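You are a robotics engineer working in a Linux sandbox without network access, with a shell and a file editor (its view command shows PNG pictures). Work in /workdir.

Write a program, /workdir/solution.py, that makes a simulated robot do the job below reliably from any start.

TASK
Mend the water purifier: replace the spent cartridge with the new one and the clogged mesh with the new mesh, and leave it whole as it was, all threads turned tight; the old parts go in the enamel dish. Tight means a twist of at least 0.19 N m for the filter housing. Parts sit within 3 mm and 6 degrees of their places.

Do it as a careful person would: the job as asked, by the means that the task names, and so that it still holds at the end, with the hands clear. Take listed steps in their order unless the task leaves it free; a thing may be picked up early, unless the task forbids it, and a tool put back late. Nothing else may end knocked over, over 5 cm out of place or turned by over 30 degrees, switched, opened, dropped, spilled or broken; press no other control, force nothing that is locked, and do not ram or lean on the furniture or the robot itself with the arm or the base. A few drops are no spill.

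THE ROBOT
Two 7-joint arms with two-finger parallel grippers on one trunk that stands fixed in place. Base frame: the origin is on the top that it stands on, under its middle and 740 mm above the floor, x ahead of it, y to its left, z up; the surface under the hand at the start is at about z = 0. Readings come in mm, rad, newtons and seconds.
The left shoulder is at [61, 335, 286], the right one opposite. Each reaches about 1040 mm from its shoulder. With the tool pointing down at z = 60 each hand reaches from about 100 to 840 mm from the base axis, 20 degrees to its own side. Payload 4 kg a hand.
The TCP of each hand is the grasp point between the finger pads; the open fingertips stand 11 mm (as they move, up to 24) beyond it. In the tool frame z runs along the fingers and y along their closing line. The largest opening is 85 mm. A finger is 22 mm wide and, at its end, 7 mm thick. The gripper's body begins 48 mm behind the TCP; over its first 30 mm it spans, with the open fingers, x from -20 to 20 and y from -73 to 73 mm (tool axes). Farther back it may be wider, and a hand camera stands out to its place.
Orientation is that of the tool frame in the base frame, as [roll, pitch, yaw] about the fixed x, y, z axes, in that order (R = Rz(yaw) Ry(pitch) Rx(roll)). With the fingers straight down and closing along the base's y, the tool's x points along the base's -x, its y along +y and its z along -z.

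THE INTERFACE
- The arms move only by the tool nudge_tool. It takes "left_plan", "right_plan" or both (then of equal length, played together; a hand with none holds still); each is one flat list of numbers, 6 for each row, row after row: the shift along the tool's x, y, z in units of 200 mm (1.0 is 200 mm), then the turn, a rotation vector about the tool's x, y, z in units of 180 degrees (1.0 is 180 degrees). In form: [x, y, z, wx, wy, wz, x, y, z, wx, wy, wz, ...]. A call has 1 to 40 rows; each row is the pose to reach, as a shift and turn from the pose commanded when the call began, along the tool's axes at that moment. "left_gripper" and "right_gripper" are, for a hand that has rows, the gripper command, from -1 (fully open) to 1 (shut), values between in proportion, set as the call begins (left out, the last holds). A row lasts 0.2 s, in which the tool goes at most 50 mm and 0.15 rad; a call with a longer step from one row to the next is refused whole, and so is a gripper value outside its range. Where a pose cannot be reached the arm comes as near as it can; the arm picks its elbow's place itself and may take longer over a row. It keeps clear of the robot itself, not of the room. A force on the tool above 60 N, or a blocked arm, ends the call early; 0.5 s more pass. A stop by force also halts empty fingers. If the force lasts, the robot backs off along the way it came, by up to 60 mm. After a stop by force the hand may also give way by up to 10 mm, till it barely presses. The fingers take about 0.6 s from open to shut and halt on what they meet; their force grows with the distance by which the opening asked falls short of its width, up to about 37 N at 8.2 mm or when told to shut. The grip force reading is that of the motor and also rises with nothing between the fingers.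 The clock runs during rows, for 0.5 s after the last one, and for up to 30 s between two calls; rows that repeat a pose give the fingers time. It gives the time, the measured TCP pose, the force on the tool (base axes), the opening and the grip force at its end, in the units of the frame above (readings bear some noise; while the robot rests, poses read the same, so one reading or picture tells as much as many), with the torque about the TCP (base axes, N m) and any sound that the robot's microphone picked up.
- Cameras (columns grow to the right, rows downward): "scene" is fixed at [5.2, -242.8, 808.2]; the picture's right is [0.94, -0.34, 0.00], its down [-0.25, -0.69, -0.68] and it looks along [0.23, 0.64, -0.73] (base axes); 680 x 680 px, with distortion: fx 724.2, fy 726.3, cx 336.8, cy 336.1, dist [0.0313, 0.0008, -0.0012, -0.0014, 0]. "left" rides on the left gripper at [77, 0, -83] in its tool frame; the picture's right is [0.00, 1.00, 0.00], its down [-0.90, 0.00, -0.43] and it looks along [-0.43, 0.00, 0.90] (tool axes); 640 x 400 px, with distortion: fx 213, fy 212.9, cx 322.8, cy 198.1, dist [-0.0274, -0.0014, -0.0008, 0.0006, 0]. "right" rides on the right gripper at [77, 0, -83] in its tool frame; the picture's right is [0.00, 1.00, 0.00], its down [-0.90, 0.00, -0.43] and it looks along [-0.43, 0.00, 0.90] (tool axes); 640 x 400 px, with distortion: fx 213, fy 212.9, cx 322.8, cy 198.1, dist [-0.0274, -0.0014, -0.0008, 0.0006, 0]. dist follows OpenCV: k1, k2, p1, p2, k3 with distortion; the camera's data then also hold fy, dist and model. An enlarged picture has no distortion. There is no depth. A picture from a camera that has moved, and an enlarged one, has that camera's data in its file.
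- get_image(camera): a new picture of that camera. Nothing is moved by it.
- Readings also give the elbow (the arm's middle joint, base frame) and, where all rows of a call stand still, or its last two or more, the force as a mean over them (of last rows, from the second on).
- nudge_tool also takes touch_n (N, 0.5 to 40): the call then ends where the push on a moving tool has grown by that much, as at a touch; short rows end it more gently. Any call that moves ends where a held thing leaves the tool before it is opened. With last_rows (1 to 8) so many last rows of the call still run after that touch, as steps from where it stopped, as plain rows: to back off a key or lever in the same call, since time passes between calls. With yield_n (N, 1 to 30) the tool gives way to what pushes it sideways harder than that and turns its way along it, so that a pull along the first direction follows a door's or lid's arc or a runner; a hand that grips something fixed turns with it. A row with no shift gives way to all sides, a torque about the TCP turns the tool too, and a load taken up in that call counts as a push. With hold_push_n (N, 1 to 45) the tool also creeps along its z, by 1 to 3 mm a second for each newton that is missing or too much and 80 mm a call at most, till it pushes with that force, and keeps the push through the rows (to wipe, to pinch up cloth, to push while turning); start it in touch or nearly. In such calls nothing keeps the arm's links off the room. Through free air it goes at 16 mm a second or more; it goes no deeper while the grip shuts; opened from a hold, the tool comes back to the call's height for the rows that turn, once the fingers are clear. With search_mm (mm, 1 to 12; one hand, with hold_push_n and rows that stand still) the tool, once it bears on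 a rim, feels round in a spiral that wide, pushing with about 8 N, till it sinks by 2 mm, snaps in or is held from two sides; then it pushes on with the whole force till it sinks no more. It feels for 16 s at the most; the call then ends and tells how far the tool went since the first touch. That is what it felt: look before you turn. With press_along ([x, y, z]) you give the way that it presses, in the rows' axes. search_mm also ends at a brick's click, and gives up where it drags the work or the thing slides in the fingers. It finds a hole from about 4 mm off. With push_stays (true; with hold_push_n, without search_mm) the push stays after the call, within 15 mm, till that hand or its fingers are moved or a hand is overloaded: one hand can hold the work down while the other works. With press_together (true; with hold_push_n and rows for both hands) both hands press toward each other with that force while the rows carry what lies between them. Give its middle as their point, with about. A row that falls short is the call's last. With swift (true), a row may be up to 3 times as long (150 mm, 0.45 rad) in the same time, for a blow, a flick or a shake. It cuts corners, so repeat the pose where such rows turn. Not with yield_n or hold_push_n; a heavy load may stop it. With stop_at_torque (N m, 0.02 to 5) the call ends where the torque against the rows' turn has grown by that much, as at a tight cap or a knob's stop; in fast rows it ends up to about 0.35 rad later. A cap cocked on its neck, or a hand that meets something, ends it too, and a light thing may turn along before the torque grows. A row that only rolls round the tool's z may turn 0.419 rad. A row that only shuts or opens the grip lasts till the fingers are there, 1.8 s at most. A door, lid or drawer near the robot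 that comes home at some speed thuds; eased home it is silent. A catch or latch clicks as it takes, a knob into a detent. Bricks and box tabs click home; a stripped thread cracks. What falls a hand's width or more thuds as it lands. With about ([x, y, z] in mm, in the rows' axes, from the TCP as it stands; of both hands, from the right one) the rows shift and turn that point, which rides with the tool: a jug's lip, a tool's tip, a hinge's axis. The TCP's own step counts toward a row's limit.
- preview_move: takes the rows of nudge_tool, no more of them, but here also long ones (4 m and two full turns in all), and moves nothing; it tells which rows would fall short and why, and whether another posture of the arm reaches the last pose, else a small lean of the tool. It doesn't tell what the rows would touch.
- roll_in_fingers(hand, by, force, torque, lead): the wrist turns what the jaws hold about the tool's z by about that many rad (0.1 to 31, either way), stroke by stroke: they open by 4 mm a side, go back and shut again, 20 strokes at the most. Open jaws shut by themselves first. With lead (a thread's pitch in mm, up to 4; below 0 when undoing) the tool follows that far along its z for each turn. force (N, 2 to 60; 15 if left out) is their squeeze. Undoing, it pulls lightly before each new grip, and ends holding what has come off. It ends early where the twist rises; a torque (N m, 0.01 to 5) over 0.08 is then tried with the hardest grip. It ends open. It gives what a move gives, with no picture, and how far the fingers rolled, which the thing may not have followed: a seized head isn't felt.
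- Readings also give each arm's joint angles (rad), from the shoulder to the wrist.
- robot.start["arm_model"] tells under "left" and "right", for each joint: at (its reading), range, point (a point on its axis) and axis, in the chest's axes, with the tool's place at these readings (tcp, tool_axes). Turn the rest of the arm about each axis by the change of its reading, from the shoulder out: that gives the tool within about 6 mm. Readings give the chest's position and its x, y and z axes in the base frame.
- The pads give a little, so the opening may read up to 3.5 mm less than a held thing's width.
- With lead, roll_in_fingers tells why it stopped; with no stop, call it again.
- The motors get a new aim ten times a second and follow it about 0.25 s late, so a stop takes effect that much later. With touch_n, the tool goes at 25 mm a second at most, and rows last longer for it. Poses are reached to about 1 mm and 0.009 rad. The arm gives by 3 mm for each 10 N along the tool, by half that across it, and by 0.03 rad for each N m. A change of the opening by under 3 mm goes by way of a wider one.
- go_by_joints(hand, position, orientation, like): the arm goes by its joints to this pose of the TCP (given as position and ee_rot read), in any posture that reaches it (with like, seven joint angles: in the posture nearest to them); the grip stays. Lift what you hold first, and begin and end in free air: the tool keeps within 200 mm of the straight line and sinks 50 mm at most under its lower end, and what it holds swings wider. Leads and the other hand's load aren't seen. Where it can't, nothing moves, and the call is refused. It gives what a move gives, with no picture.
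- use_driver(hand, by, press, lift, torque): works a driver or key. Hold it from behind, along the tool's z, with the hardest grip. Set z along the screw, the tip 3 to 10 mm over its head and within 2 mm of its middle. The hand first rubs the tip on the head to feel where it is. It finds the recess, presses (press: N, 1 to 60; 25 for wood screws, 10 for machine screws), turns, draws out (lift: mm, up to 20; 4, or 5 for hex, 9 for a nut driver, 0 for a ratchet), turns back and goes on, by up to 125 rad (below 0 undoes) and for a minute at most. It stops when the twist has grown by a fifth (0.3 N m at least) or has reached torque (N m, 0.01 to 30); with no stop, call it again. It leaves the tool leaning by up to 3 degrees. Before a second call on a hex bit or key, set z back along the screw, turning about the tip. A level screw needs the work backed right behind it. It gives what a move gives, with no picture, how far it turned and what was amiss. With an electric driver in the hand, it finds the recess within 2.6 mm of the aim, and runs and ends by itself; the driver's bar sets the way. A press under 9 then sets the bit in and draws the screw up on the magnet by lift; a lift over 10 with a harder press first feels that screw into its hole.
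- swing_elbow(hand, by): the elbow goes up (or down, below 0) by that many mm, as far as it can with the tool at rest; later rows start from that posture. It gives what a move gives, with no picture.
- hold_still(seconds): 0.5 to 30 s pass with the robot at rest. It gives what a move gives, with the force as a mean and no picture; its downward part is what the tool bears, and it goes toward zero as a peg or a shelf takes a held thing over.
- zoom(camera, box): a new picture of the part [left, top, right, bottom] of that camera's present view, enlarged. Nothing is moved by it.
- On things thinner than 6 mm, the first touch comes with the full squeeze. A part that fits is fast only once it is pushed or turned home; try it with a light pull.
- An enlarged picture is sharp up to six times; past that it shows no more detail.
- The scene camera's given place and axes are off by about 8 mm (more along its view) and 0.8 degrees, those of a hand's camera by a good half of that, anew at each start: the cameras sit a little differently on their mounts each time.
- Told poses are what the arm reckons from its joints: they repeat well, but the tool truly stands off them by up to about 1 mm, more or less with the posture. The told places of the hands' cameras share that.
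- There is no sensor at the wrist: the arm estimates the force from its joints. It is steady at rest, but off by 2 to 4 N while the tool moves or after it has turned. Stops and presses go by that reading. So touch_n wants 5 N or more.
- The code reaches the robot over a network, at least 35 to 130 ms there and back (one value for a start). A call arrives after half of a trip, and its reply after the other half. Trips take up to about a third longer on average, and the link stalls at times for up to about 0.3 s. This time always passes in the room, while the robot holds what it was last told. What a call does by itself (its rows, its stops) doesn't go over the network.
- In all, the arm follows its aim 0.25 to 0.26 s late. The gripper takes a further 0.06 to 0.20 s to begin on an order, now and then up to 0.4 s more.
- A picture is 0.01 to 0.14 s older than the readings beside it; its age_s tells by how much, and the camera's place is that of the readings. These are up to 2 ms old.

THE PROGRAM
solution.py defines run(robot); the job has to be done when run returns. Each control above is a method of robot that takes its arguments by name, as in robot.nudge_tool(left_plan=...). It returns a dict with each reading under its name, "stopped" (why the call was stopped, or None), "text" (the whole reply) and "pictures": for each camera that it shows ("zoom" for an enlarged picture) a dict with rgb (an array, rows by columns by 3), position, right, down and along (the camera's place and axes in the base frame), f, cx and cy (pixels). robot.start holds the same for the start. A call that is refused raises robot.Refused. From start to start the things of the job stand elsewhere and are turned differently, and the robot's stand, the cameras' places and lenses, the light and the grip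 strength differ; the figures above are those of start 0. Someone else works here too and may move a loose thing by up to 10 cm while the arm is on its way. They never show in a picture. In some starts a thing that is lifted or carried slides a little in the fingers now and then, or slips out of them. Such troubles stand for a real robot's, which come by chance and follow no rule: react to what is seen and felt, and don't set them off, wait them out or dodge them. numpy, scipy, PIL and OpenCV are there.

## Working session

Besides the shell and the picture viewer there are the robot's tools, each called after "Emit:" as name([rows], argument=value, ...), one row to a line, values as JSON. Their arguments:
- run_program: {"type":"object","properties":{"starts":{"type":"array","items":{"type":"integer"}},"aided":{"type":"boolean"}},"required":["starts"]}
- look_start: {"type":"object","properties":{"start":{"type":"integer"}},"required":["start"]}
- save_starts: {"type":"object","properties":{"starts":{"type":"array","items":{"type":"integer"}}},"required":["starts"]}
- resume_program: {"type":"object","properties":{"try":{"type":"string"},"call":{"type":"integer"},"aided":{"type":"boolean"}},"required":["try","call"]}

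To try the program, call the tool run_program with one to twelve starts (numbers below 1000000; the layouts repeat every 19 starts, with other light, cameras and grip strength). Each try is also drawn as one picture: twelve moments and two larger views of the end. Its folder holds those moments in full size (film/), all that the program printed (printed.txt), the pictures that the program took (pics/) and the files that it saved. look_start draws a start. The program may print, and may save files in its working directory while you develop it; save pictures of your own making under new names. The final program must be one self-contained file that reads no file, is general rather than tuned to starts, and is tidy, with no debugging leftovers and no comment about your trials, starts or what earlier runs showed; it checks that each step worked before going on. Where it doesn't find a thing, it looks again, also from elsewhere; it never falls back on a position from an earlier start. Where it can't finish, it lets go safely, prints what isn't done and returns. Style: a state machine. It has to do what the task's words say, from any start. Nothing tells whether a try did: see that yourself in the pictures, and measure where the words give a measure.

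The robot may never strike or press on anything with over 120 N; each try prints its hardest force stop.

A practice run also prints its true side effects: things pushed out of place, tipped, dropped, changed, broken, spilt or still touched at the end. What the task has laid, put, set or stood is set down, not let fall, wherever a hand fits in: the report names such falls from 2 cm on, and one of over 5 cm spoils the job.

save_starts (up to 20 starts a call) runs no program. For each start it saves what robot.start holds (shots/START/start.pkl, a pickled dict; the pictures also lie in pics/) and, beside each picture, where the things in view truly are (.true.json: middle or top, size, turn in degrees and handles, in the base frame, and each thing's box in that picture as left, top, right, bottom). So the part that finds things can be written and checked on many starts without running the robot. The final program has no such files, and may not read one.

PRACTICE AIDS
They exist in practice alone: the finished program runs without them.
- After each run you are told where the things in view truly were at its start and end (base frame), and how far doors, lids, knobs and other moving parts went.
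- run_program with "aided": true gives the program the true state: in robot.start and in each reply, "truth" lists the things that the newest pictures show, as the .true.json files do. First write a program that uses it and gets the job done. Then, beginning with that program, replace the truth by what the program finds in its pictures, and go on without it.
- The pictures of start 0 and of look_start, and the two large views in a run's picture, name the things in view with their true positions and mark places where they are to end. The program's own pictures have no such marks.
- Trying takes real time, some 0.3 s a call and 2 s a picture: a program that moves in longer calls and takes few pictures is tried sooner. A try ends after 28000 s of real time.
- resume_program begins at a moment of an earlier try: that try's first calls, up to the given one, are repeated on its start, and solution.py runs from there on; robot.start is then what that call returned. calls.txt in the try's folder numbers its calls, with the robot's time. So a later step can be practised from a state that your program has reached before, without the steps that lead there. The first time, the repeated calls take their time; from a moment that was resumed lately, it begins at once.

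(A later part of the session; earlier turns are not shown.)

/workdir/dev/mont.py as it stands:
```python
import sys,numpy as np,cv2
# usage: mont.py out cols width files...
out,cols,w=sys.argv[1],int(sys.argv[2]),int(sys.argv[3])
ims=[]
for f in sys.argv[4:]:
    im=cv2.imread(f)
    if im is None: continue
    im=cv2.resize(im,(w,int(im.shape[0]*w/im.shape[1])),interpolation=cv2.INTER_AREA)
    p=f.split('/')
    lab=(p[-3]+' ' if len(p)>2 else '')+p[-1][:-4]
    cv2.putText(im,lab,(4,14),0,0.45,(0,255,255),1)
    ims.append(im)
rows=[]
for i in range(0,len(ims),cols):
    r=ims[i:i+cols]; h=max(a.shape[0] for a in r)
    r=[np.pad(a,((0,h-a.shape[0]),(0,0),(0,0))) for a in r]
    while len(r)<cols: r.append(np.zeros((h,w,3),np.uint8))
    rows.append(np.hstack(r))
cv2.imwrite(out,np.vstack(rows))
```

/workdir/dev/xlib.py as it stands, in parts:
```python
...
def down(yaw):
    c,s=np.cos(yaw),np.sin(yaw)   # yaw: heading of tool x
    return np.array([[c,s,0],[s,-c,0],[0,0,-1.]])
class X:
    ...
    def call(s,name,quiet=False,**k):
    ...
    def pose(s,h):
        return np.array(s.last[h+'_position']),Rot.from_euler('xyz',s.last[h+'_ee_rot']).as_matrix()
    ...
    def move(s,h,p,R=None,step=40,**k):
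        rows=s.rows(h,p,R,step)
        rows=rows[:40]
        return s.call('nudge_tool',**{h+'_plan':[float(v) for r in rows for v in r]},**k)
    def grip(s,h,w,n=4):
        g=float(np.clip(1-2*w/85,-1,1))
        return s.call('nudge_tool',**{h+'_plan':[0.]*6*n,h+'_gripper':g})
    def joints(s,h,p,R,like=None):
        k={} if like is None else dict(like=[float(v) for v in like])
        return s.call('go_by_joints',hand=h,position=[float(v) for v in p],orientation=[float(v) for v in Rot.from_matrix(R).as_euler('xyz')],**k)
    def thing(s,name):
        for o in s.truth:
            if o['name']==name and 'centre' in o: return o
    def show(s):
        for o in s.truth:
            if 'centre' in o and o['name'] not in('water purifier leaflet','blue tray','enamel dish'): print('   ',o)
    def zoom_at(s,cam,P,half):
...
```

```bash
cd /workdir; d=$(ls -d runs/* | tail -1); cat $d/printed.txt; python3 dev/mont.py view/a.png 3 600 $d/pics/0[0-9][1-9]*.png $d/pics/0[1-9]0*.png
```

```text
nudge_tool right 2.0 [329.4, -250.0, 379.6] [3.138, 0.0, 3.138] F [-1.7, -1.2, -1.5] T [0.11, -0.3, 0.15] w 85.3 0.1 q [0.279, -0.079, 0.0, 1.702, -0.003, 1.518, 2.861] {}
nudge_tool left 5.5 [348.9, 324.7, 379.8] [-3.138, 0.0, -1.979] F [-1.6, -1.5, -0.9] T [0.49, -0.01, -0.02] w 85.3 0.0 q [0.997, 0.892, 2.367, 1.707, -0.667, 2.054, -3.061] {'left hand out of reach, approached as far as the arm can': 'row 10 (row 10: joint 6, 7 at its end (1 is at the shoulder); short by 15.0 mm and 0.105 rad)'}
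nudge_tool left 6.3 [346.6, 322.7, 377.6] [-3.138, 0.0, -1.981] F [-1.6, -0.4, -1.3] T [0.33, 0.08, 0.03] w 85.3 0.0 q [1.005, 0.895, 2.372, 1.719, -0.663, 2.053, -3.058] {'left hand out of reach, approached as far as the arm can': 'row 1 (row 1: joint 6, 7 at its end (1 is at the shoulder); short by 35.0 mm and 0.105 rad)'}
nudge_tool left 7.2 [344.1, 320.5, 373.8] [-3.135, 0.009, -1.965] F [-1.4, -1.1, -0.1] T [0.43, 0.06, 0.06] w 85.3 0.1 q [1.016, 0.909, 2.388, 1.74, -0.665, 2.047, -3.061] {'left hand out of reach, approached as far as the arm can': 'row 1 (row 1: joint 6, 7 at its end (1 is at the shoulder); short by 33.0 mm and 0.087 rad)'}
nudge_tool left 8.1 [341.6, 318.6, 369.8] [-3.135, 0.007, -1.956] F [-0.9, -0.5, -0.2] T [0.36, 0.2, 0.1] w 85.3 0.0 q [1.023, 0.918, 2.395, 1.756, -0.663, 2.044, -3.063] {'left hand out of reach, approached as far as the arm can': 'row 1 (row 1: joint 6, 7 at its end (1 is at the shoulder); short by 32.0 mm and 0.087 rad)'}
nudge_tool left 9.0 [337.5, 313.0, 362.4] [-3.135, 0.009, -1.939] F [-1.7, 0.6, 0.5] T [0.22, 0.0, 0.15] w 85.3 0.0 q [1.035, 0.939, 2.409, 1.785, -0.661, 2.042, -3.068] {'left hand out of reach, approached as far as the arm can': 'row 1 (row 1: joint 6, 7 at its end (1 is at the shoulder); short by 10.0 mm and 0.035 rad)'}
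nudge_tool left 9.8 [332.9, 308.3, 354.4] [-3.135, 0.009, -1.916] F [-2.7, 0.2, -0.3] T [0.27, 0.0, 0.16] w 85.3 0.0 q [1.037, 0.969, 2.431, 1.819, -0.661, 2.049, -3.063] {'left hand out of reach, approached as far as the arm can': 'row 1 (row 1: joint 6, 7 at its end (1 is at the shoulder); short by 10.0 mm and 0.035 rad)'}
nudge_tool left 12.1 [332.9, 308.4, 354.4] [-3.135, 0.007, -1.916] F [-2.4, 0.3, 0.2] T [0.26, 0.02, 0.14] w 0.0 28.0 q [1.035, 0.969, 2.431, 1.819, -0.661, 2.049, -3.063] {}
    {'name': 'purifier foot', 'centre': [222.0, 56.0, 56.0], 'size': [170.0, 147.0, 112.0], 'yaw': -80.0, 'tilt': 0, 'foot_top_z': [0.0, 112.0]}
    {'name': 'cartridge', 'centre': [276.0, -168.0, 55.0], 'size': [38.0, 38.0, 101.0], 'yaw': 52.0, 'tilt': 0, 'foot_top_z': [4.0, 105.0]}
    {'name': 'mesh', 'centre': [148.0, -118.0, 40.0], 'size': [44.0, 44.0, 80.0], 'yaw': -74.0, 'tilt': 0, 'foot_top_z': [0.0, 80.0]}
    {'name': 'filter housing', 'centre': [217.0, 76.0, 92.0], 'size': [60.0, 60.0, 124.0], 'yaw': -80.0, 'tilt': 0, 'foot_top_z': [30.0, 154.0]}
roll_in_fingers left 14.4 [332.9, 308.4, 354.4] [-3.135, 0.007, -1.916] F [-2.0, 0.1, -0.1] T [0.29, 0.05, 0.12] w 0.0 28.2 q [1.035, 0.969, 2.431, 1.819, -0.661, 2.051, -3.063] {'stopped': 'the jaws are shut, and hold nothing', 'fingers rolled': 0.0, 'strokes': 0}
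    {'name': 'purifier foot', 'centre': [222.0, 56.0, 56.0], 'size': [170.0, 147.0, 112.0], 'yaw': -80.0, 'tilt': 0, 'foot_top_z': [0.0, 112.0]}
    {'name': 'cartridge', 'centre': [276.0, -168.0, 55.0], 'size': [38.0, 38.0, 101.0], 'yaw': 52.0, 'tilt': 0, 'foot_top_z': [4.0, 105.0]}
    {'name': 'mesh', 'centre': [148.0, -118.0, 40.0], 'size': [44.0, 44.0, 80.0], 'yaw': -74.0, 'tilt': 0, 'foot_top_z': [0.0, 80.0]}
    {'name': 'filter housing', 'centre': [217.0, 76.0, 92.0], 'size': [60.0, 60.0, 124.0], 'yaw': -80.0, 'tilt': 0, 'foot_top_z': [30.0, 154.0]}
roll_in_fingers left 16.7 [332.9, 308.4, 354.4] [-3.135, 0.007, -1.916] F [-2.1, 0.4, -0.2] T [0.26, 0.04, 0.13] w 0.0 28.1 q [1.035, 0.969, 2.431, 1.819, -0.661, 2.051, -3.063] {'stopped': 'the jaws are shut, and hold nothing', 'fingers rolled': 0.0, 'strokes': 0}
    {'name': 'purifier foot', 'centre': [222.0, 56.0, 56.0], 'size': [170.0, 147.0, 112.0], 'yaw': -80.0, 'tilt': 0, 'foot_top_z': [0.0, 112.0]}
    {'name': 'cartridge', 'centre': [276.0, -168.0, 55.0], 'size': [38.0, 38.0, 101.0], 'yaw': 52.0, 'tilt': 0, 'foot_top_z': [4.0, 105.0]}
    {'name': 'mesh', 'centre': [148.0, -118.0, 40.0], 'size': [44.0, 44.0, 80.0], 'yaw': -74.0, 'tilt': 0, 'foot_top_z': [0.0, 80.0]}
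    {'name': 'filter housing', 'centre': [217.0, 76.0, 92.0], 'size': [60.0, 60.0, 124.0], 'yaw': -80.0, 'tilt': 0, 'foot_top_z': [30.0, 154.0]}[ WARN:0@0.094] global loadsave.cpp:275 findDecoder imread_('runs/003_start8/pics/0[1-9]0*.png'): can't open/read file: check file path/integrity
```

View /workdir/view/a.png

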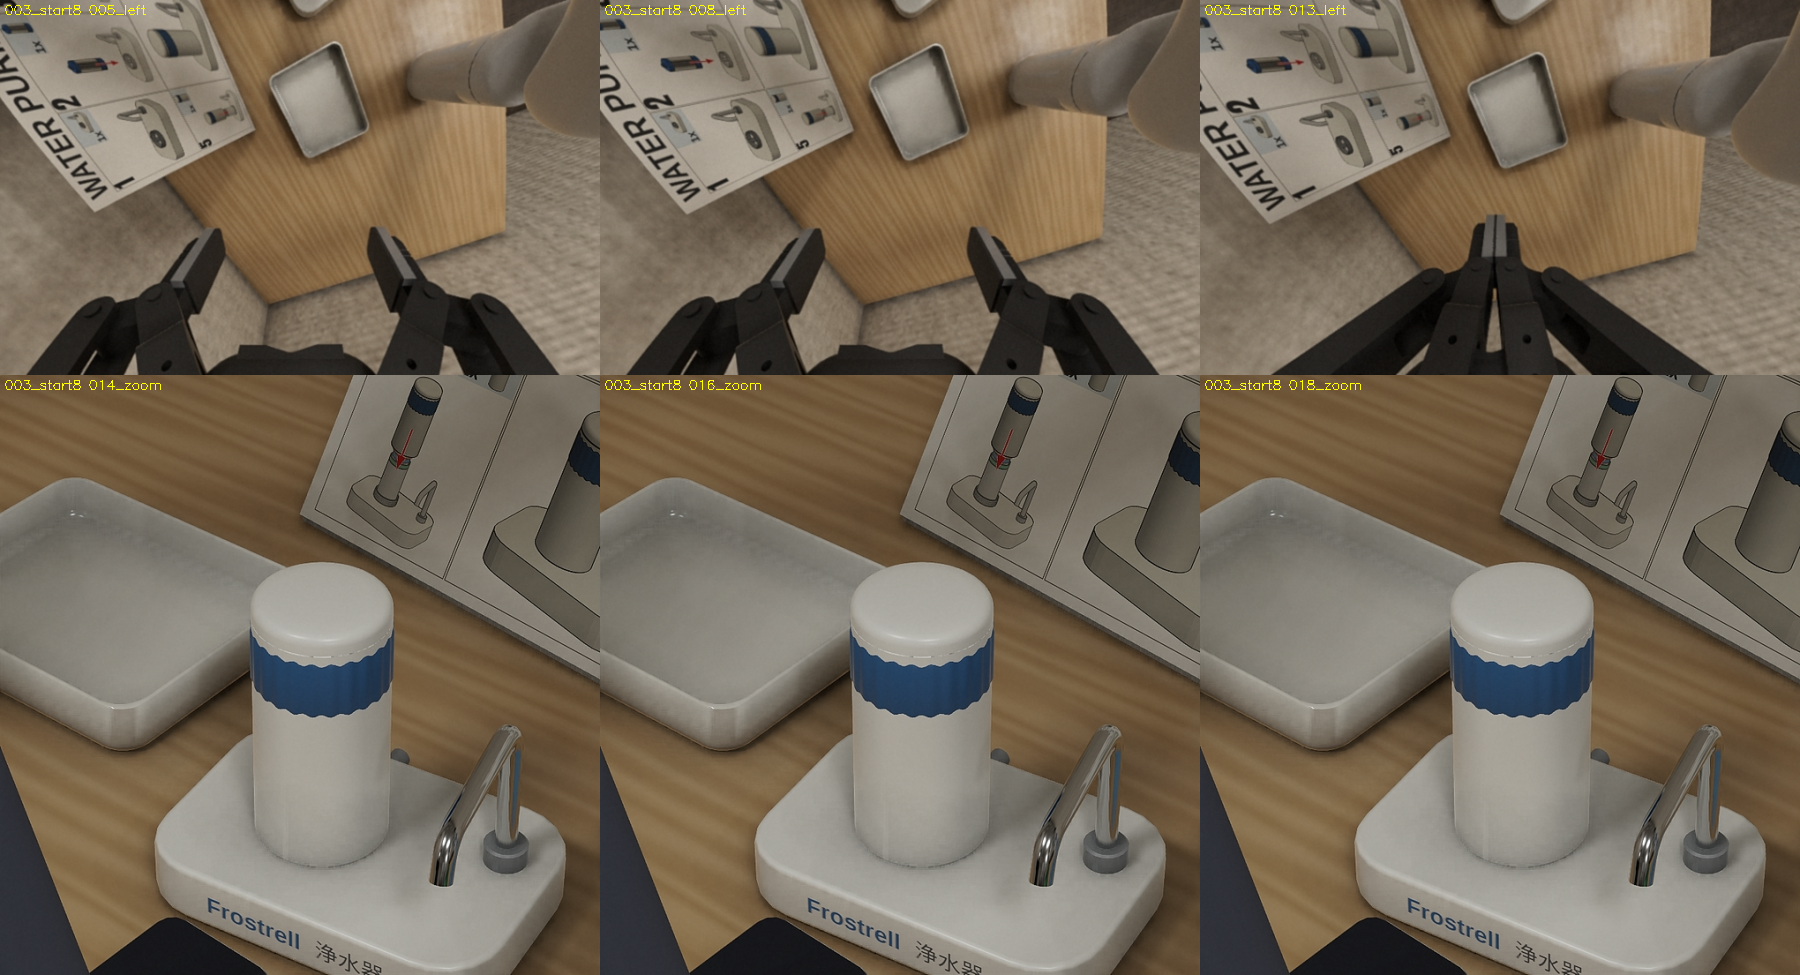

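```bash
cd /workdir; sed -i "s/print('   ',o)/print('   ',o['name'],o['centre'],o['size'],o['yaw'],o['tilt'],o['foot_top_z'])/" dev/xlib.py; cat > solution.py <<'E'
import sys; sys.path.insert(0,'/workdir/dev')
from xlib import *
def run(robot):
    x=X(robot); x.scene=robot.start['pictures']['scene']
    H=np.array(x.thing('filter housing')['centre'])
    h='left'
    x.move('right',[330,-250,380])
    R=down(np.radians(-60))
    x.joints(h,[H[0],H[1],300],R,like=[1,0,0,1.8,0,1.3,0])
    x.call('get_image',quiet=True,camera=h)
    x.move(h,[H[0],H[1],190],R)
    x.move(h,[H[0],H[1],190],R)
    x.call('get_image',quiet=True,camera=h)
    x.move(h,[H[0],H[1],128],R,step=20)
    x.move(h,[H[0],H[1],128],R,step=20)
    x.grip(h,0)
    x.call('get_image',quiet=True,camera=h)
    x.zoom_at('scene',[H[0],H[1],110],130)
    x.call('roll_in_fingers',hand=h,by=-3,force=40,lead=-3)
    x.zoom_at('scene',[H[0],H[1],110],130)
    x.show()
    x.call('roll_in_fingers',hand=h,by=-20,force=40,lead=-3)
    x.zoom_at('scene',[H[0],H[1],110],130)
    x.show()
    print('\n'*0+' '*3000)
E
cat > dev/last.sh <<'E'
#!/bin/bash
# usage: last.sh cols width [skip]
cd /workdir; d=$(ls -d runs/* | tail -1); echo $d; sed 's/ *$//' $d/printed.txt | cut -c1-420
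python3 dev/mont.py view/a.png ${1:-3} ${2:-600} $(ls $d/pics/*.png | grep -v /000_) 2>/dev/null
E
chmod +x dev/last.sh
```

```text
(no output)
```

Emit:
run_program(starts=[8], aided=true)

```text
start 8: the program ran to its end; ended at 112 s after 15 calls; force stops 0; side effects: none; picture: runs/004_start8/film.png
truly, at the start (base frame, mm): purifier foot middle [222.0, 56.0, 56.0], turned -80.0 degrees; cartridge middle [276.0, -168.0, 55.0], turned 52.0 degrees; mesh middle [148.0, -118.0, 40.0], turned -74.0 degrees; filter housing middle [217.0, 76.0, 92.0], turned -80.0 degrees; enamel dish top [286.0, 292.0, 4.0], turned -88.0 degrees; water purifier leaflet middle [515.0, 64.0, 133.0], turned -95.0 degrees; blue tray middle [306.0, -152.0, 6.0], turned -89.0 degrees; enamel dish middle [286.0, 292.0, 15.0], turned -88.0 degrees
truly, at the end (base frame, mm): purifier foot middle [223.0, 56.0, 56.0], turned -80.0 degrees; cartridge middle [276.0, -168.0, 55.0], turned 52.0 degrees; mesh middle [148.0, -118.0, 40.0], turned -74.0 degrees; filter housing middle [217.0, 76.0, 100.0], turned 132.0 degrees; enamel dish top [286.0, 292.0, 4.0], turned -88.0 degrees; enamel dish middle [286.0, 292.0, 15.0], turned -88.0 degrees; blue tray middle [306.0, -152.0, 6.0], turned -89.0 degrees; water purifier leaflet middle [515.0, 64.0, 133.0], turned -95.0 degrees
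```

```bash
/workdir/dev/last.sh
```

```text
runs/004_start8
nudge_tool right 1.9 [329.1, -250.1, 380.2] [3.138, 0.0, 3.14] F [-1.3, -0.8, -1.5] T [0.04, -0.27, 0.16] w 85.3 0.1 q [0.279, -0.08, 0.0, 1.7, -0.003, 1.52, 2.861] {}
go_by_joints left 10.8 [216.6, 75.9, 300.1] [-3.14, 0.002, -1.045] F [1.5, 4.0, 2.3] T [-0.67, 0.24, -0.03] w 85.3 0.0 q [0.735, 0.009, -0.281, 1.876, 0.003, 1.26, 0.028] {}
nudge_tool left 12.2 [216.6, 75.8, 189.9] [-3.14, 0.002, -1.051] F [0.2, 2.1, 1.8] T [-0.46, -0.09, -0.19] w 85.3 0.1 q [0.752, 0.155, -0.298, 2.124, 0.061, 0.873, -0.037] {}
nudge_tool left 13.0 [217.5, 75.6, 189.8] [3.135, -0.003, -1.046] F [-0.5, 2.4, 2.2] T [-0.63, -0.2, -0.16] w 85.3 0.1 q [0.742, 0.154, -0.297, 2.126, 0.051, 0.866, -0.023] {}
nudge_tool left 14.6 [217.5, 76.9, 128.4] [-3.14, 0.002, -1.044] F [-0.6, 2.6, 2.7] T [-0.53, -0.19, -0.15] w 85.3 0.0 q [0.785, 0.288, -0.276, 2.229, 0.131, 0.641, -0.112] {}
nudge_tool left 15.4 [217.1, 75.3, 127.8] [-3.14, 0.0, -1.053] F [0.2, 4.2, 2.2] T [-0.78, -0.08, -0.19] w 85.3 0.0 q [0.787, 0.29, -0.278, 2.229, 0.134, 0.639, -0.108] {}
nudge_tool left 17.3 [217.4, 75.5, 128.1] [-3.138, 0.0, -1.053] F [-0.4, 4.0, 2.7] T [-0.7, -0.19, -0.29] w 60.5 34.6 q [0.787, 0.29, -0.276, 2.227, 0.136, 0.641, -0.11] {}
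roll_in_fingers left 36.7 [217.5, 75.8, 129.7] [-3.138, 0.005, 1.935] F [-0.9, 1.7, 0.6] T [-0.3, -0.12, -0.11] w 75.6 0.1 q [1.344, 0.272, 0.408, 2.25, -0.185, 0.646, -2.737] {'fingers rolled': -3.002, 'strokes': 3}
    purifier foot [223.0, 56.0, 56.0] [170.0, 147.0, 112.0] -80.0 0 [0.0, 112.0]
    cartridge [276.0, -168.0, 55.0] [38.0, 38.0, 101.0] 52.0 0 [4.0, 105.0]
    mesh [148.0, -118.0, 40.0] [44.0, 44.0, 80.0] -74.0 0 [0.0, 80.0]
    filter housing [217.0, 76.0, 94.0] [60.0, 60.0, 124.0] 93.0 0 [32.0, 156.0]
roll_in_fingers left 111.8 [217.1, 76.0, 136.6] [3.136, 0.007, 2.624] F [-1.1, 0.6, 1.0] T [-0.16, -0.29, -0.19] w 75.6 0.0 q [1.862, 0.379, 1.084, 2.253, -0.483, 0.759, -3.072] {'fingers rolled': -13.265, 'strokes': 5}
    purifier foot [223.0, 56.0, 56.0] [170.0, 147.0, 112.0] -80.0 0 [0.0, 112.0]
    cartridge [276.0, -168.0, 55.0] [38.0, 38.0, 101.0] 52.0 0 [4.0, 105.0]
    mesh [148.0, -118.0, 40.0] [44.0, 44.0, 80.0] -74.0 0 [0.0, 80.0]
    filter housing [217.0, 76.0, 100.0] [60.0, 60.0, 124.0] 132.0 0 [38.0, 162.0]
```

View /workdir/view/a.png

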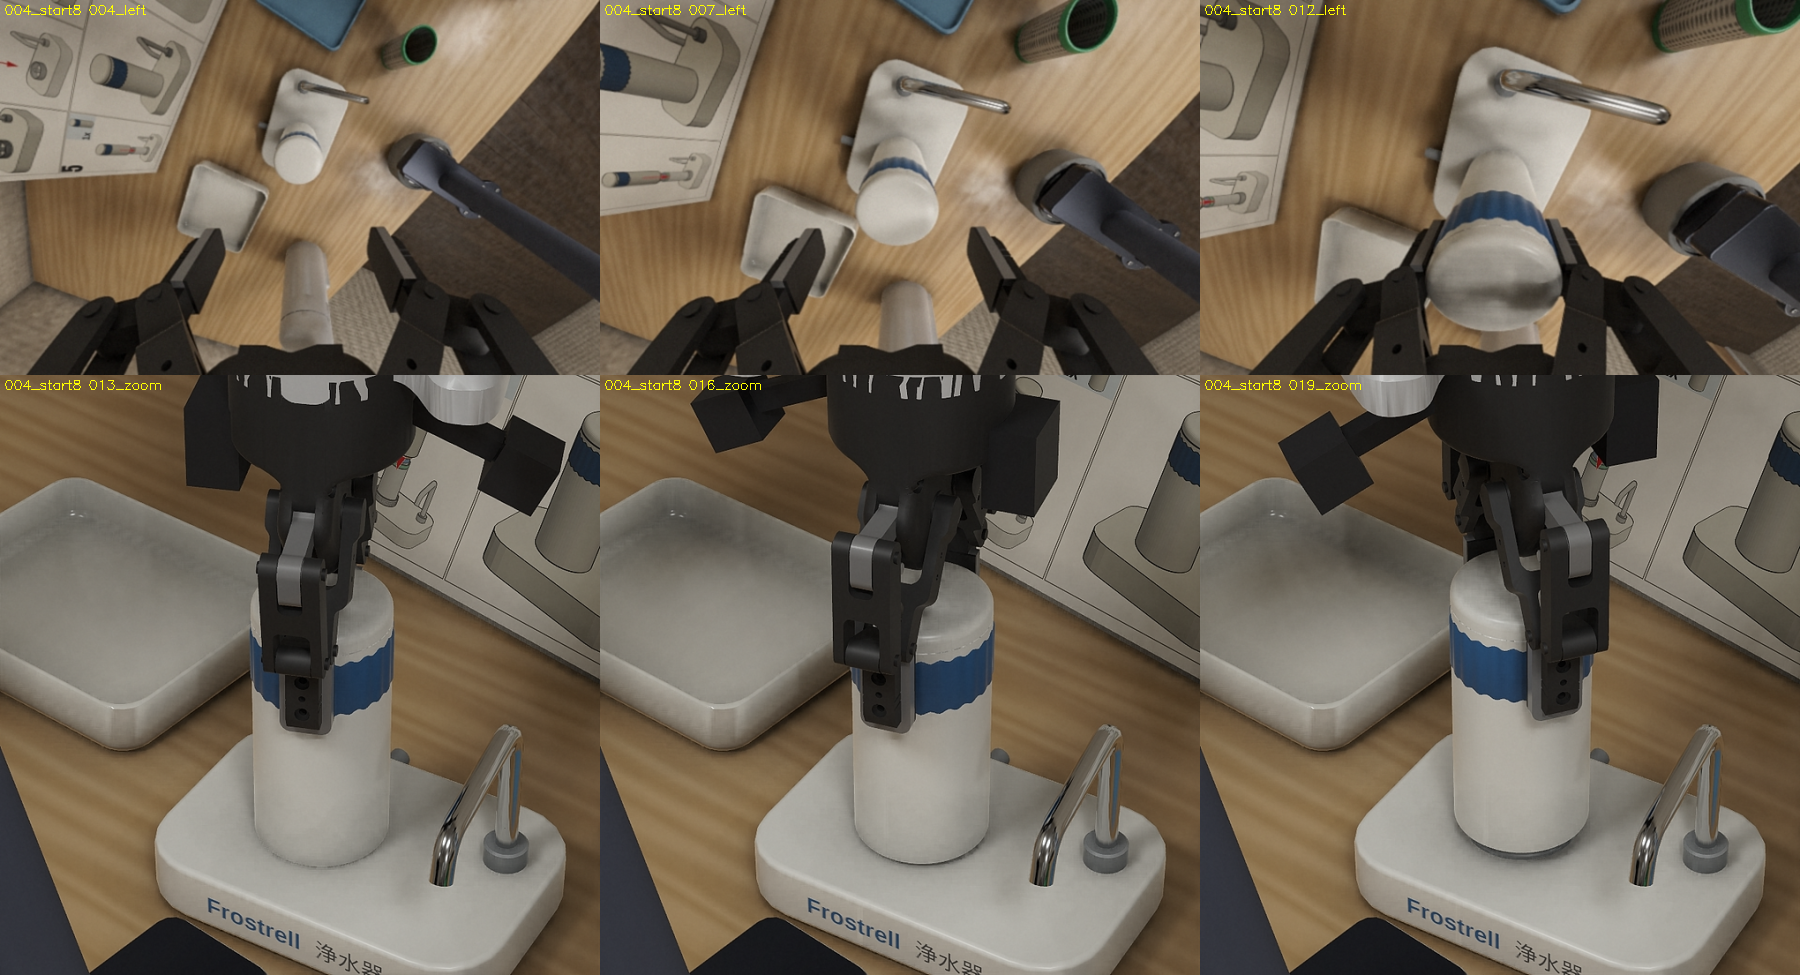

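```bash
cd /workdir; cat > solution.py <<'E'
import sys; sys.path.insert(0,'/workdir/dev')
from xlib import *
import pickle
def run(robot):
    x=X(robot); x.scene=pickle.load(open('/workdir/shots/8/start.pkl','rb'))['pictures']['scene']
    x.call('hold_still',seconds=0.5)
    H=np.array([217,76,0.])
    h='left'
    r=x.call('roll_in_fingers',hand=h,by=-20,force=40,lead=-3)
    print(r['text'][:300])
    x.zoom_at('scene',[H[0],H[1],110],130)
    x.show()
    x.grip(h,0)
    p,R=x.pose(h)
    x.move(h,p+[0,0,15],R,step=5,touch_n=10)
    x.zoom_at('scene',[H[0],H[1],50],50)
    x.move(h,p+[0,0,140],R,step=15)
    x.call('hold_still',seconds=0.5)
    x.zoom_at('scene',[H[0],H[1],90],70)
    x.show()
    x.call('get_image',quiet=True,camera=h)
    print('\n'*0+' '*3000)
E
```

```text
(no output)
```

Emit:
resume_program(try="004_start8", call=14, aided=true)

```text
start 8: the program ran to its end; ended at 193 s after 10 calls; force stops 0; side effects: purifier housing is still touched; picture: runs/005_start8/film.png
truly, at the start (base frame, mm): purifier foot middle [222.0, 56.0, 56.0], turned -80.0 degrees; cartridge middle [276.0, -168.0, 55.0], turned 52.0 degrees; mesh middle [148.0, -118.0, 40.0], turned -74.0 degrees; filter housing middle [217.0, 76.0, 92.0], turned -80.0 degrees; enamel dish top [286.0, 292.0, 4.0], turned -88.0 degrees; water purifier leaflet middle [515.0, 64.0, 133.0], turned -95.0 degrees; blue tray middle [306.0, -152.0, 6.0], turned -89.0 degrees; enamel dish middle [286.0, 292.0, 15.0], turned -88.0 degrees
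truly, at the end (base frame, mm): purifier foot middle [196.0, 87.0, 56.0], turned 155.0 degrees; cartridge middle [276.0, -168.0, 55.0], turned 52.0 degrees; mesh middle [148.0, -118.0, 40.0], turned -74.0 degrees; retainer middle [215.0, 80.0, 131.0], turned 152.0 degrees; filter housing middle [215.0, 77.0, 242.0], turned -171.0 degrees; spent cartridge middle [215.0, 80.0, 81.0], turned 153.0 degrees; clogged mesh middle [215.0, 79.0, 70.0], turned 153.0 degrees; enamel dish top [286.0, 292.0, 4.0], turned -88.0 degrees; water purifier leaflet middle [515.0, 64.0, 133.0], turned -95.0 degrees; enamel dish middle [286.0, 292.0, 15.0], turned -88.0 degrees; blue tray middle [306.0, -152.0, 6.0], turned -89.0 degrees
```

```bash
/workdir/dev/last.sh
```

```text
runs/005_start8
hold_still right 113.0 [329.3, -249.6, 380.0] [3.14, 0.0, 3.14] F [-2.7, 0.1, -2.3] T [-0.01, -0.37, 0.06] w 85.3 0.0 q [0.281, -0.079, -0.002, 1.698, -0.002, 1.52, 2.857] {}
roll_in_fingers left 186.2 [213.3, 78.9, 140.2] [-3.136, -0.003, 0.653] F [1.2, 1.7, 2.1] T [-0.43, 0.11, -0.23] w 75.2 0.0 q [1.44, 0.25, 0.503, 2.241, -0.182, 0.695, -1.461] {'fingers rolled': -7.487, 'strokes': 7}
t: 186.2
left_position: [213.3, 78.9, 140.2]
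left_ee_rot: [-3.136, -0.003, 0.653]
left_wrist_force: [1.2, 1.7, 2.1]
left_mean force: [1.1, 1.88, 2.24]
left_wrist_torque: [-0.43, 0.11, -0.23]
left_grip_width: 75.2
left_gripper_force: 0.0
left_joint angles: [1.44, 0.25, 0.503, 2.241, -0.182, 0.695, -1
    purifier foot [196.0, 87.0, 56.0] [170.0, 147.0, 112.0] 155.0 0 [0.0, 112.0]
    cartridge [276.0, -168.0, 55.0] [38.0, 38.0, 101.0] 52.0 0 [4.0, 105.0]
    mesh [148.0, -118.0, 40.0] [44.0, 44.0, 80.0] -74.0 0 [0.0, 80.0]
    filter housing [214.0, 80.0, 101.0] [60.0, 60.0, 124.0] -171.0 0 [39.0, 163.0]
nudge_tool left 188.1 [213.3, 78.9, 140.3] [-3.136, -0.003, 0.653] F [0.7, 2.1, 2.2] T [-0.41, 0.06, -0.19] w 60.1 34.7 q [1.44, 0.248, 0.503, 2.241, -0.182, 0.695, -1.461] {}
nudge_tool left 189.2 [213.2, 80.8, 139.9] [3.14, 0.0, 0.653] F [-0.2, 2.8, 1.2] T [-0.38, -0.4, -0.05] w 60.1 34.5 q [1.435, 0.241, 0.501, 2.253, -0.183, 0.682, -1.457] {'stopped': "stopped in row 2 (left hand): the force on the tool changed by as much as was asked; the commanded pose now lies on the row's line, as far along as the tool got", 'stopped in row 2 (left hand)': "the force on the tool changed by as much 
nudge_tool left 192.0 [213.8, 75.8, 281.0] [-3.131, -0.002, 0.652] F [-0.2, 0.8, -0.9] T [-0.21, -0.1, -0.1] w 60.1 34.4 q [1.496, 0.007, 0.482, 1.943, -0.002, 1.203, -1.667] {}
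hold_still right 193.2 [329.3, -249.6, 380.0] [3.14, 0.0, 3.14] F [-0.7, -0.9, -2.1] T [0.19, 0.03, 0.15] w 85.3 0.1 q [0.281, -0.079, -0.002, 1.698, -0.002, 1.52, 2.857] {}
    purifier foot [196.0, 87.0, 56.0] [170.0, 147.0, 112.0] 155.0 0 [0.0, 112.0]
    cartridge [276.0, -168.0, 55.0] [38.0, 38.0, 101.0] 52.0 0 [4.0, 105.0]
    mesh [148.0, -118.0, 40.0] [44.0, 44.0, 80.0] -74.0 0 [0.0, 80.0]
    retainer [215.0, 80.0, 131.0] [44.0, 44.0, 18.0] 152.0 0 [122.0, 140.0]
    filter housing [215.0, 77.0, 242.0] [60.0, 60.0, 124.0] -171.0 1 [179.0, 304.0]
    spent cartridge [215.0, 80.0, 81.0] [38.0, 38.0, 101.0] 153.0 0 [30.0, 131.0]
    clogged mesh [215.0, 79.0, 70.0] [44.0, 44.0, 80.0] 153.0 0 [30.0, 110.0]
```

View /workdir/view/a.png

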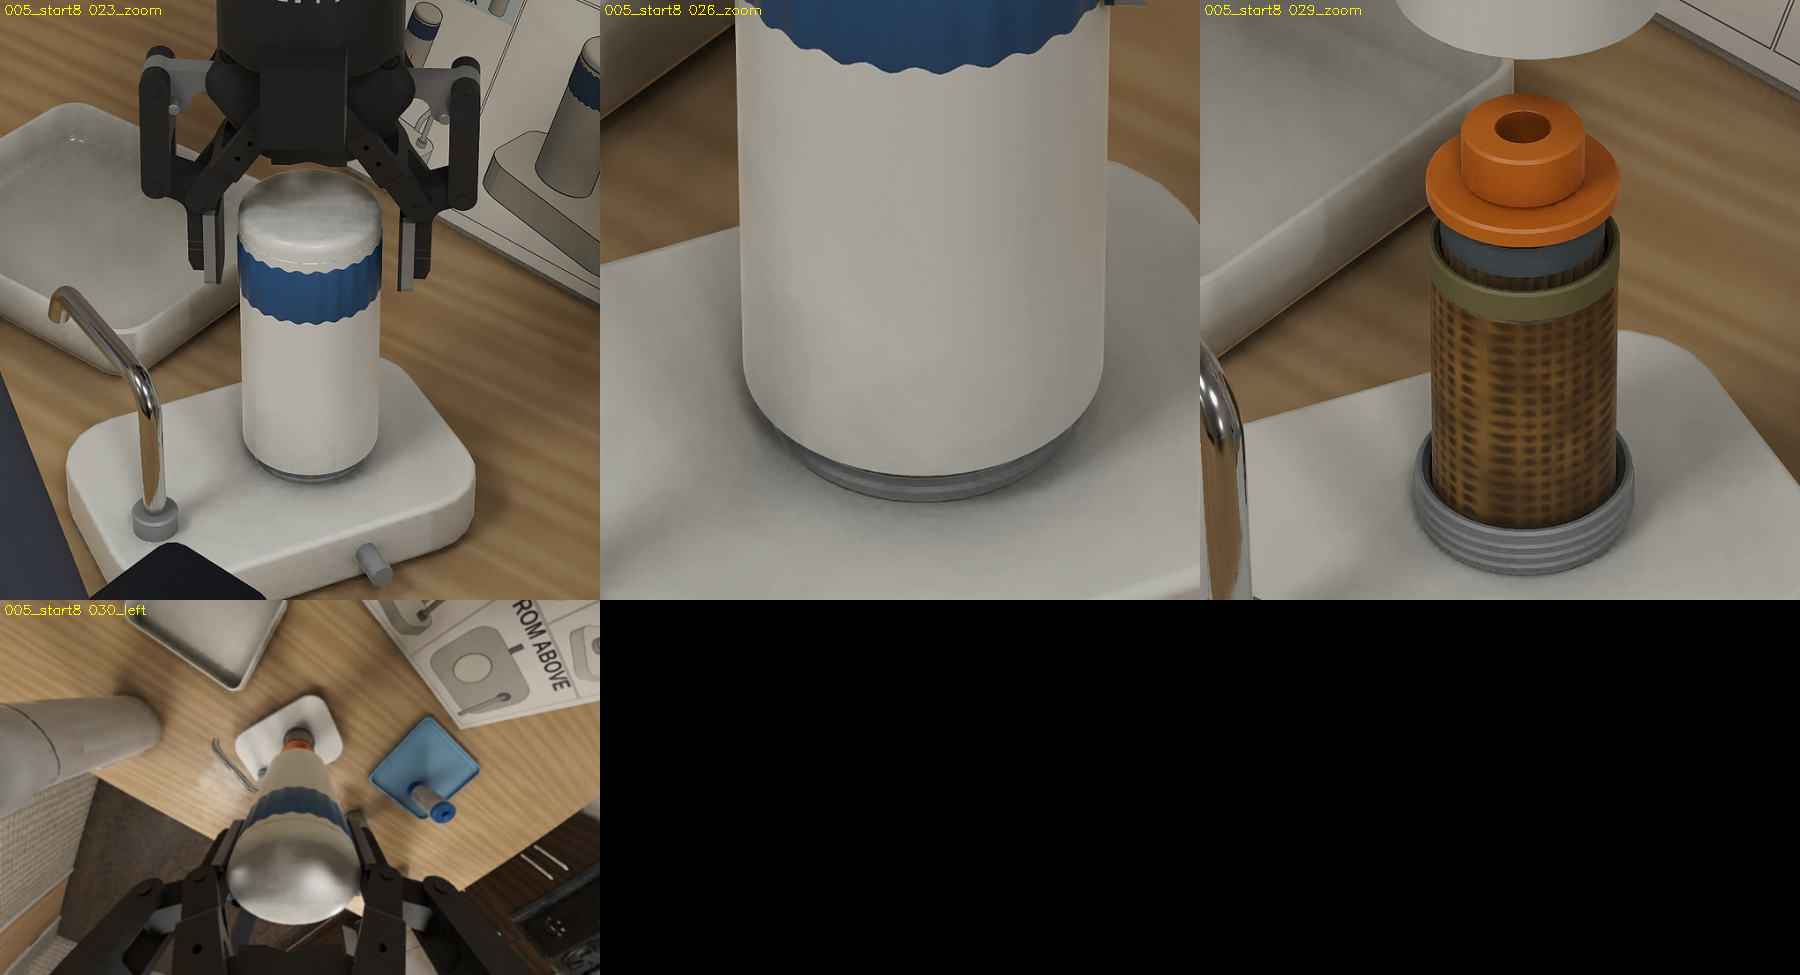

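View /workdir/runs/005_start8/film.png

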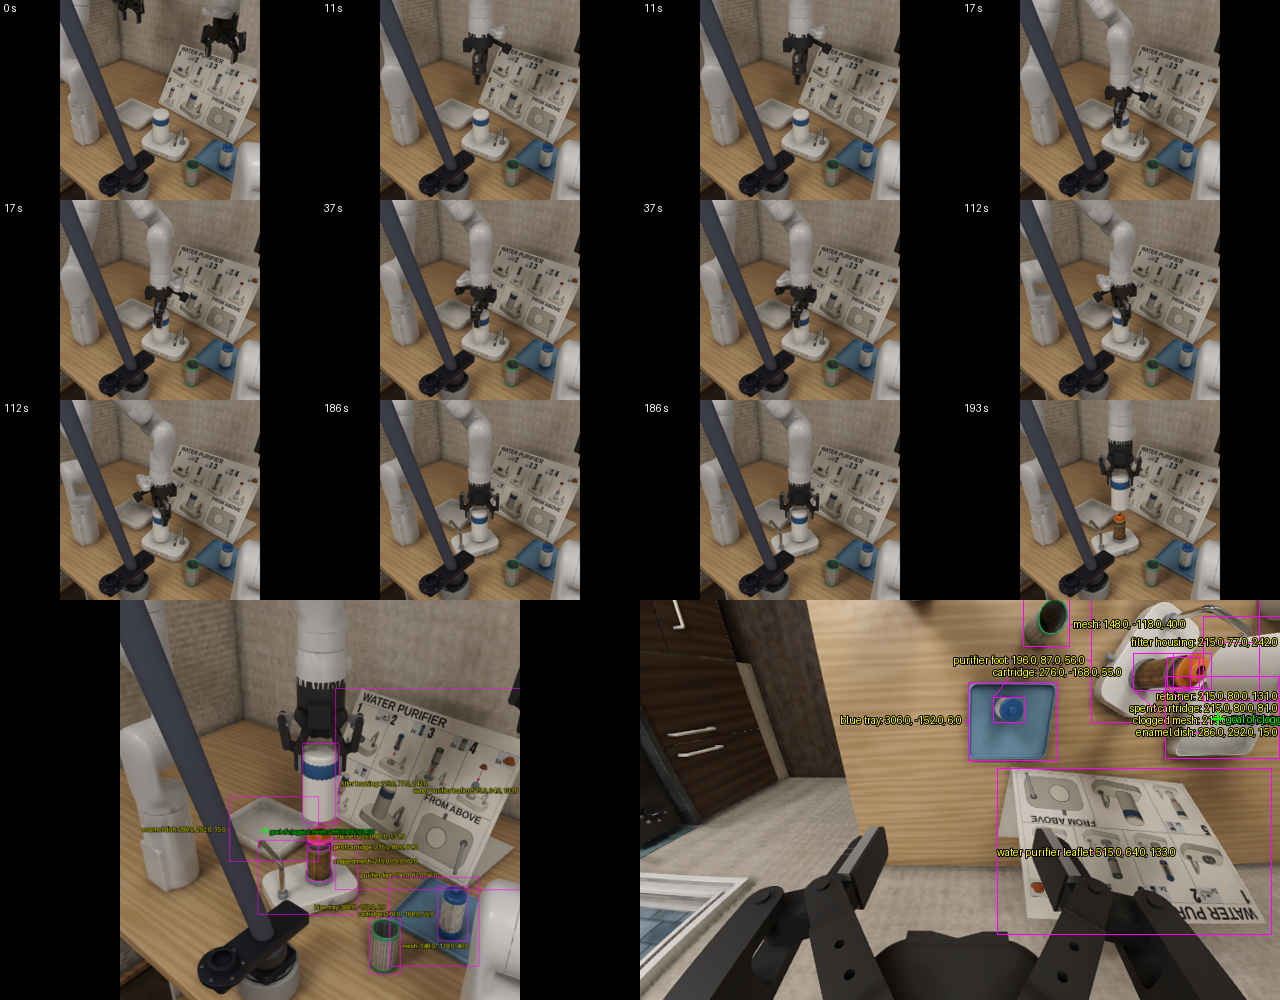

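```bash
cd /workdir; cat runs/004_start8/calls.txt | tr '\n' ';'; python3 - <<'E'
import pickle,numpy as np
from scipy.spatial.transform import Rotation as Rot
np.set_printoptions(precision=2,suppress=True,linewidth=150)
A=[]
for s in range(19):
    d=pickle.load(open(f'shots/{s}/start.pkl','rb'))
    for h in ('left','right'):
        p=d['pictures'][h]; R=Rot.from_euler('xyz',d[h+'_ee_rot']).as_matrix()
        C=np.array([p['right'],p['down'],p['along']]).T
        a=np.arctan2(.431,.9023)
        M=np.array([[0,1,0],[-np.cos(a),0,-np.sin(a)],[-np.sin(a),0,np.cos(a)]]).T
        Rc=C@M.T
        m=d['arm_model'][h]
        A.append(np.r_[Rc.T@(p['position']-d[h+'_position']),1000*Rot.from_matrix(R.T@Rc).as_rotvec(),Rc.T@(p['position']-m['tcp']-[0,0,286]),1000*Rot.from_matrix(np.array(m['tool_axes'])@Rc).as_rotvec(),p['f'],p['cx'],p['cy'],p['dist'][0]])
A=np.array(A); print(A[:6]); print(A.mean(0)); print(A.std(0))
E
cat > solution.py <<'E'
import sys; sys.path.insert(0,'/workdir/dev')
from xlib import *
import pickle
def run(robot):
    x=X(robot); x.scene=pickle.load(open('/workdir/shots/8/start.pkl','rb'))['pictures']['scene']
    h='left'
    def step(dz,da,n=1,**k):
        rows=[[0,0,dz*i/n/200,0,0,da*i/n/np.pi] for i in range(1,n+1)]
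        rows+=[rows[-1]]*2
        r=x.call('nudge_tool',quiet=True,left_plan=[float(v) for r in rows for v in r],**k)
        f,o=x.thing('purifier foot'),x.thing('filter housing')
        print(r['t'],'dz',round(dz,2),'da',da,r['left_position'],r['left_ee_rot'][2],'F',r.get('left_mean force'),'Tz',r['left_wrist_torque'][2],'w',r['left_grip_width'],'q7',r['left_joint angles'][6],'foot',f['centre'],f['yaw'],f['tilt'],'H',o['centre'][2],o['yaw'],r['stopped'],[k for k in r if 'sound' in k or 'hear' in k])
    step(0,0)
    step(2,0)
    for i in range(8): step(-1.5,0)
    for i in range(8): step(1.5,0)
    for i in range(8): step(0,0.02)
    for i in range(22): step(0,-0.02)
    for i in range(5): step(0,-0.1)
    for i in range(5): step(0,0.1)
    for i in range(25): step(0,0.02)
    print('\n'*0+' '*3000)
E
```

```text
1 1.9 s nudge_tool;2 10.8 s go_by_joints;3 10.9 s get_image;4 12.2 s nudge_tool;5 13.0 s nudge_tool;6 13.2 s get_image;7 14.6 s nudge_tool;8 15.4 s nudge_tool;9 17.3 s nudge_tool;10 17.4 s get_image;11 17.5 s zoom;12 36.7 s roll_in_fingers;13 36.8 s zoom;14 111.8 s roll_in_fingers;15 112.0 s zoom;[[ 77.77   0.24 -83.42  -0.26  -0.31  -0.09  77.47   0.24 -83.32  -0.55   0.19   0.1  213.   322.8  198.1   -0.03]
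 [ 76.7   -0.79 -82.7   -0.83   0.    -1.33  76.6   -0.89 -82.5   -0.52   0.2   -0.33 213.   322.8  198.1   -0.03]
 [ 76.12   0.11 -83.92  -1.2    1.71  -1.    76.12   0.   -83.72  -0.41   2.61  -1.   213.   322.8  198.1   -0.03]
 [ 77.96   1.25 -82.44  -0.35   2.01  -2.63  78.36   1.05 -82.14  -0.66   2.81  -1.22 213.   322.8  198.1   -0.03]
 [ 77.64  -0.66 -83.55   1.83   0.54   1.72  77.74  -0.66 -83.35   1.14   1.34   1.42 213.   322.8  198.1   -0.03]
 [ 76.02  -0.77 -82.07   1.81   2.31   0.09  75.92  -0.87 -81.77   1.42   1.31   1.63 213.   322.8  198.1   -0.03]]
[ 76.88  -0.05 -83.14   0.17   0.69   0.    76.83  -0.13 -82.92   0.11   0.78   0.56 213.   322.8  198.1   -0.03]
[0.74 0.74 0.68 1.05 0.73 1.19 0.76 0.73 0.65 0.82 0.72 0.95 0.   0.   0.   0.  ]
```

Emit:
resume_program(try="004_start8", call=11, aided=true)

```text
start 8: the program ran to its end; ended at 119 s after 83 calls; force stops 0; side effects: purifier housing is still touched; picture: runs/006_start8/film.png
truly, at the start (base frame, mm): purifier foot middle [222.0, 56.0, 56.0], turned -80.0 degrees; cartridge middle [276.0, -168.0, 55.0], turned 52.0 degrees; mesh middle [148.0, -118.0, 40.0], turned -74.0 degrees; filter housing middle [217.0, 76.0, 92.0], turned -80.0 degrees; enamel dish top [286.0, 292.0, 4.0], turned -88.0 degrees; water purifier leaflet middle [515.0, 64.0, 133.0], turned -95.0 degrees; blue tray middle [306.0, -152.0, 6.0], turned -89.0 degrees; enamel dish middle [286.0, 292.0, 15.0], turned -88.0 degrees
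truly, at the end (base frame, mm): purifier foot middle [221.0, 54.0, 56.0], turned -87.0 degrees; cartridge middle [276.0, -168.0, 55.0], turned 52.0 degrees; mesh middle [148.0, -118.0, 40.0], turned -74.0 degrees; filter housing middle [218.0, 73.0, 92.0], turned -87.0 degrees; enamel dish top [286.0, 292.0, 4.0], turned -88.0 degrees; enamel dish middle [286.0, 292.0, 15.0], turned -88.0 degrees; blue tray middle [306.0, -152.0, 6.0], turned -89.0 degrees; water purifier leaflet middle [515.0, 64.0, 133.0], turned -95.0 degrees
```

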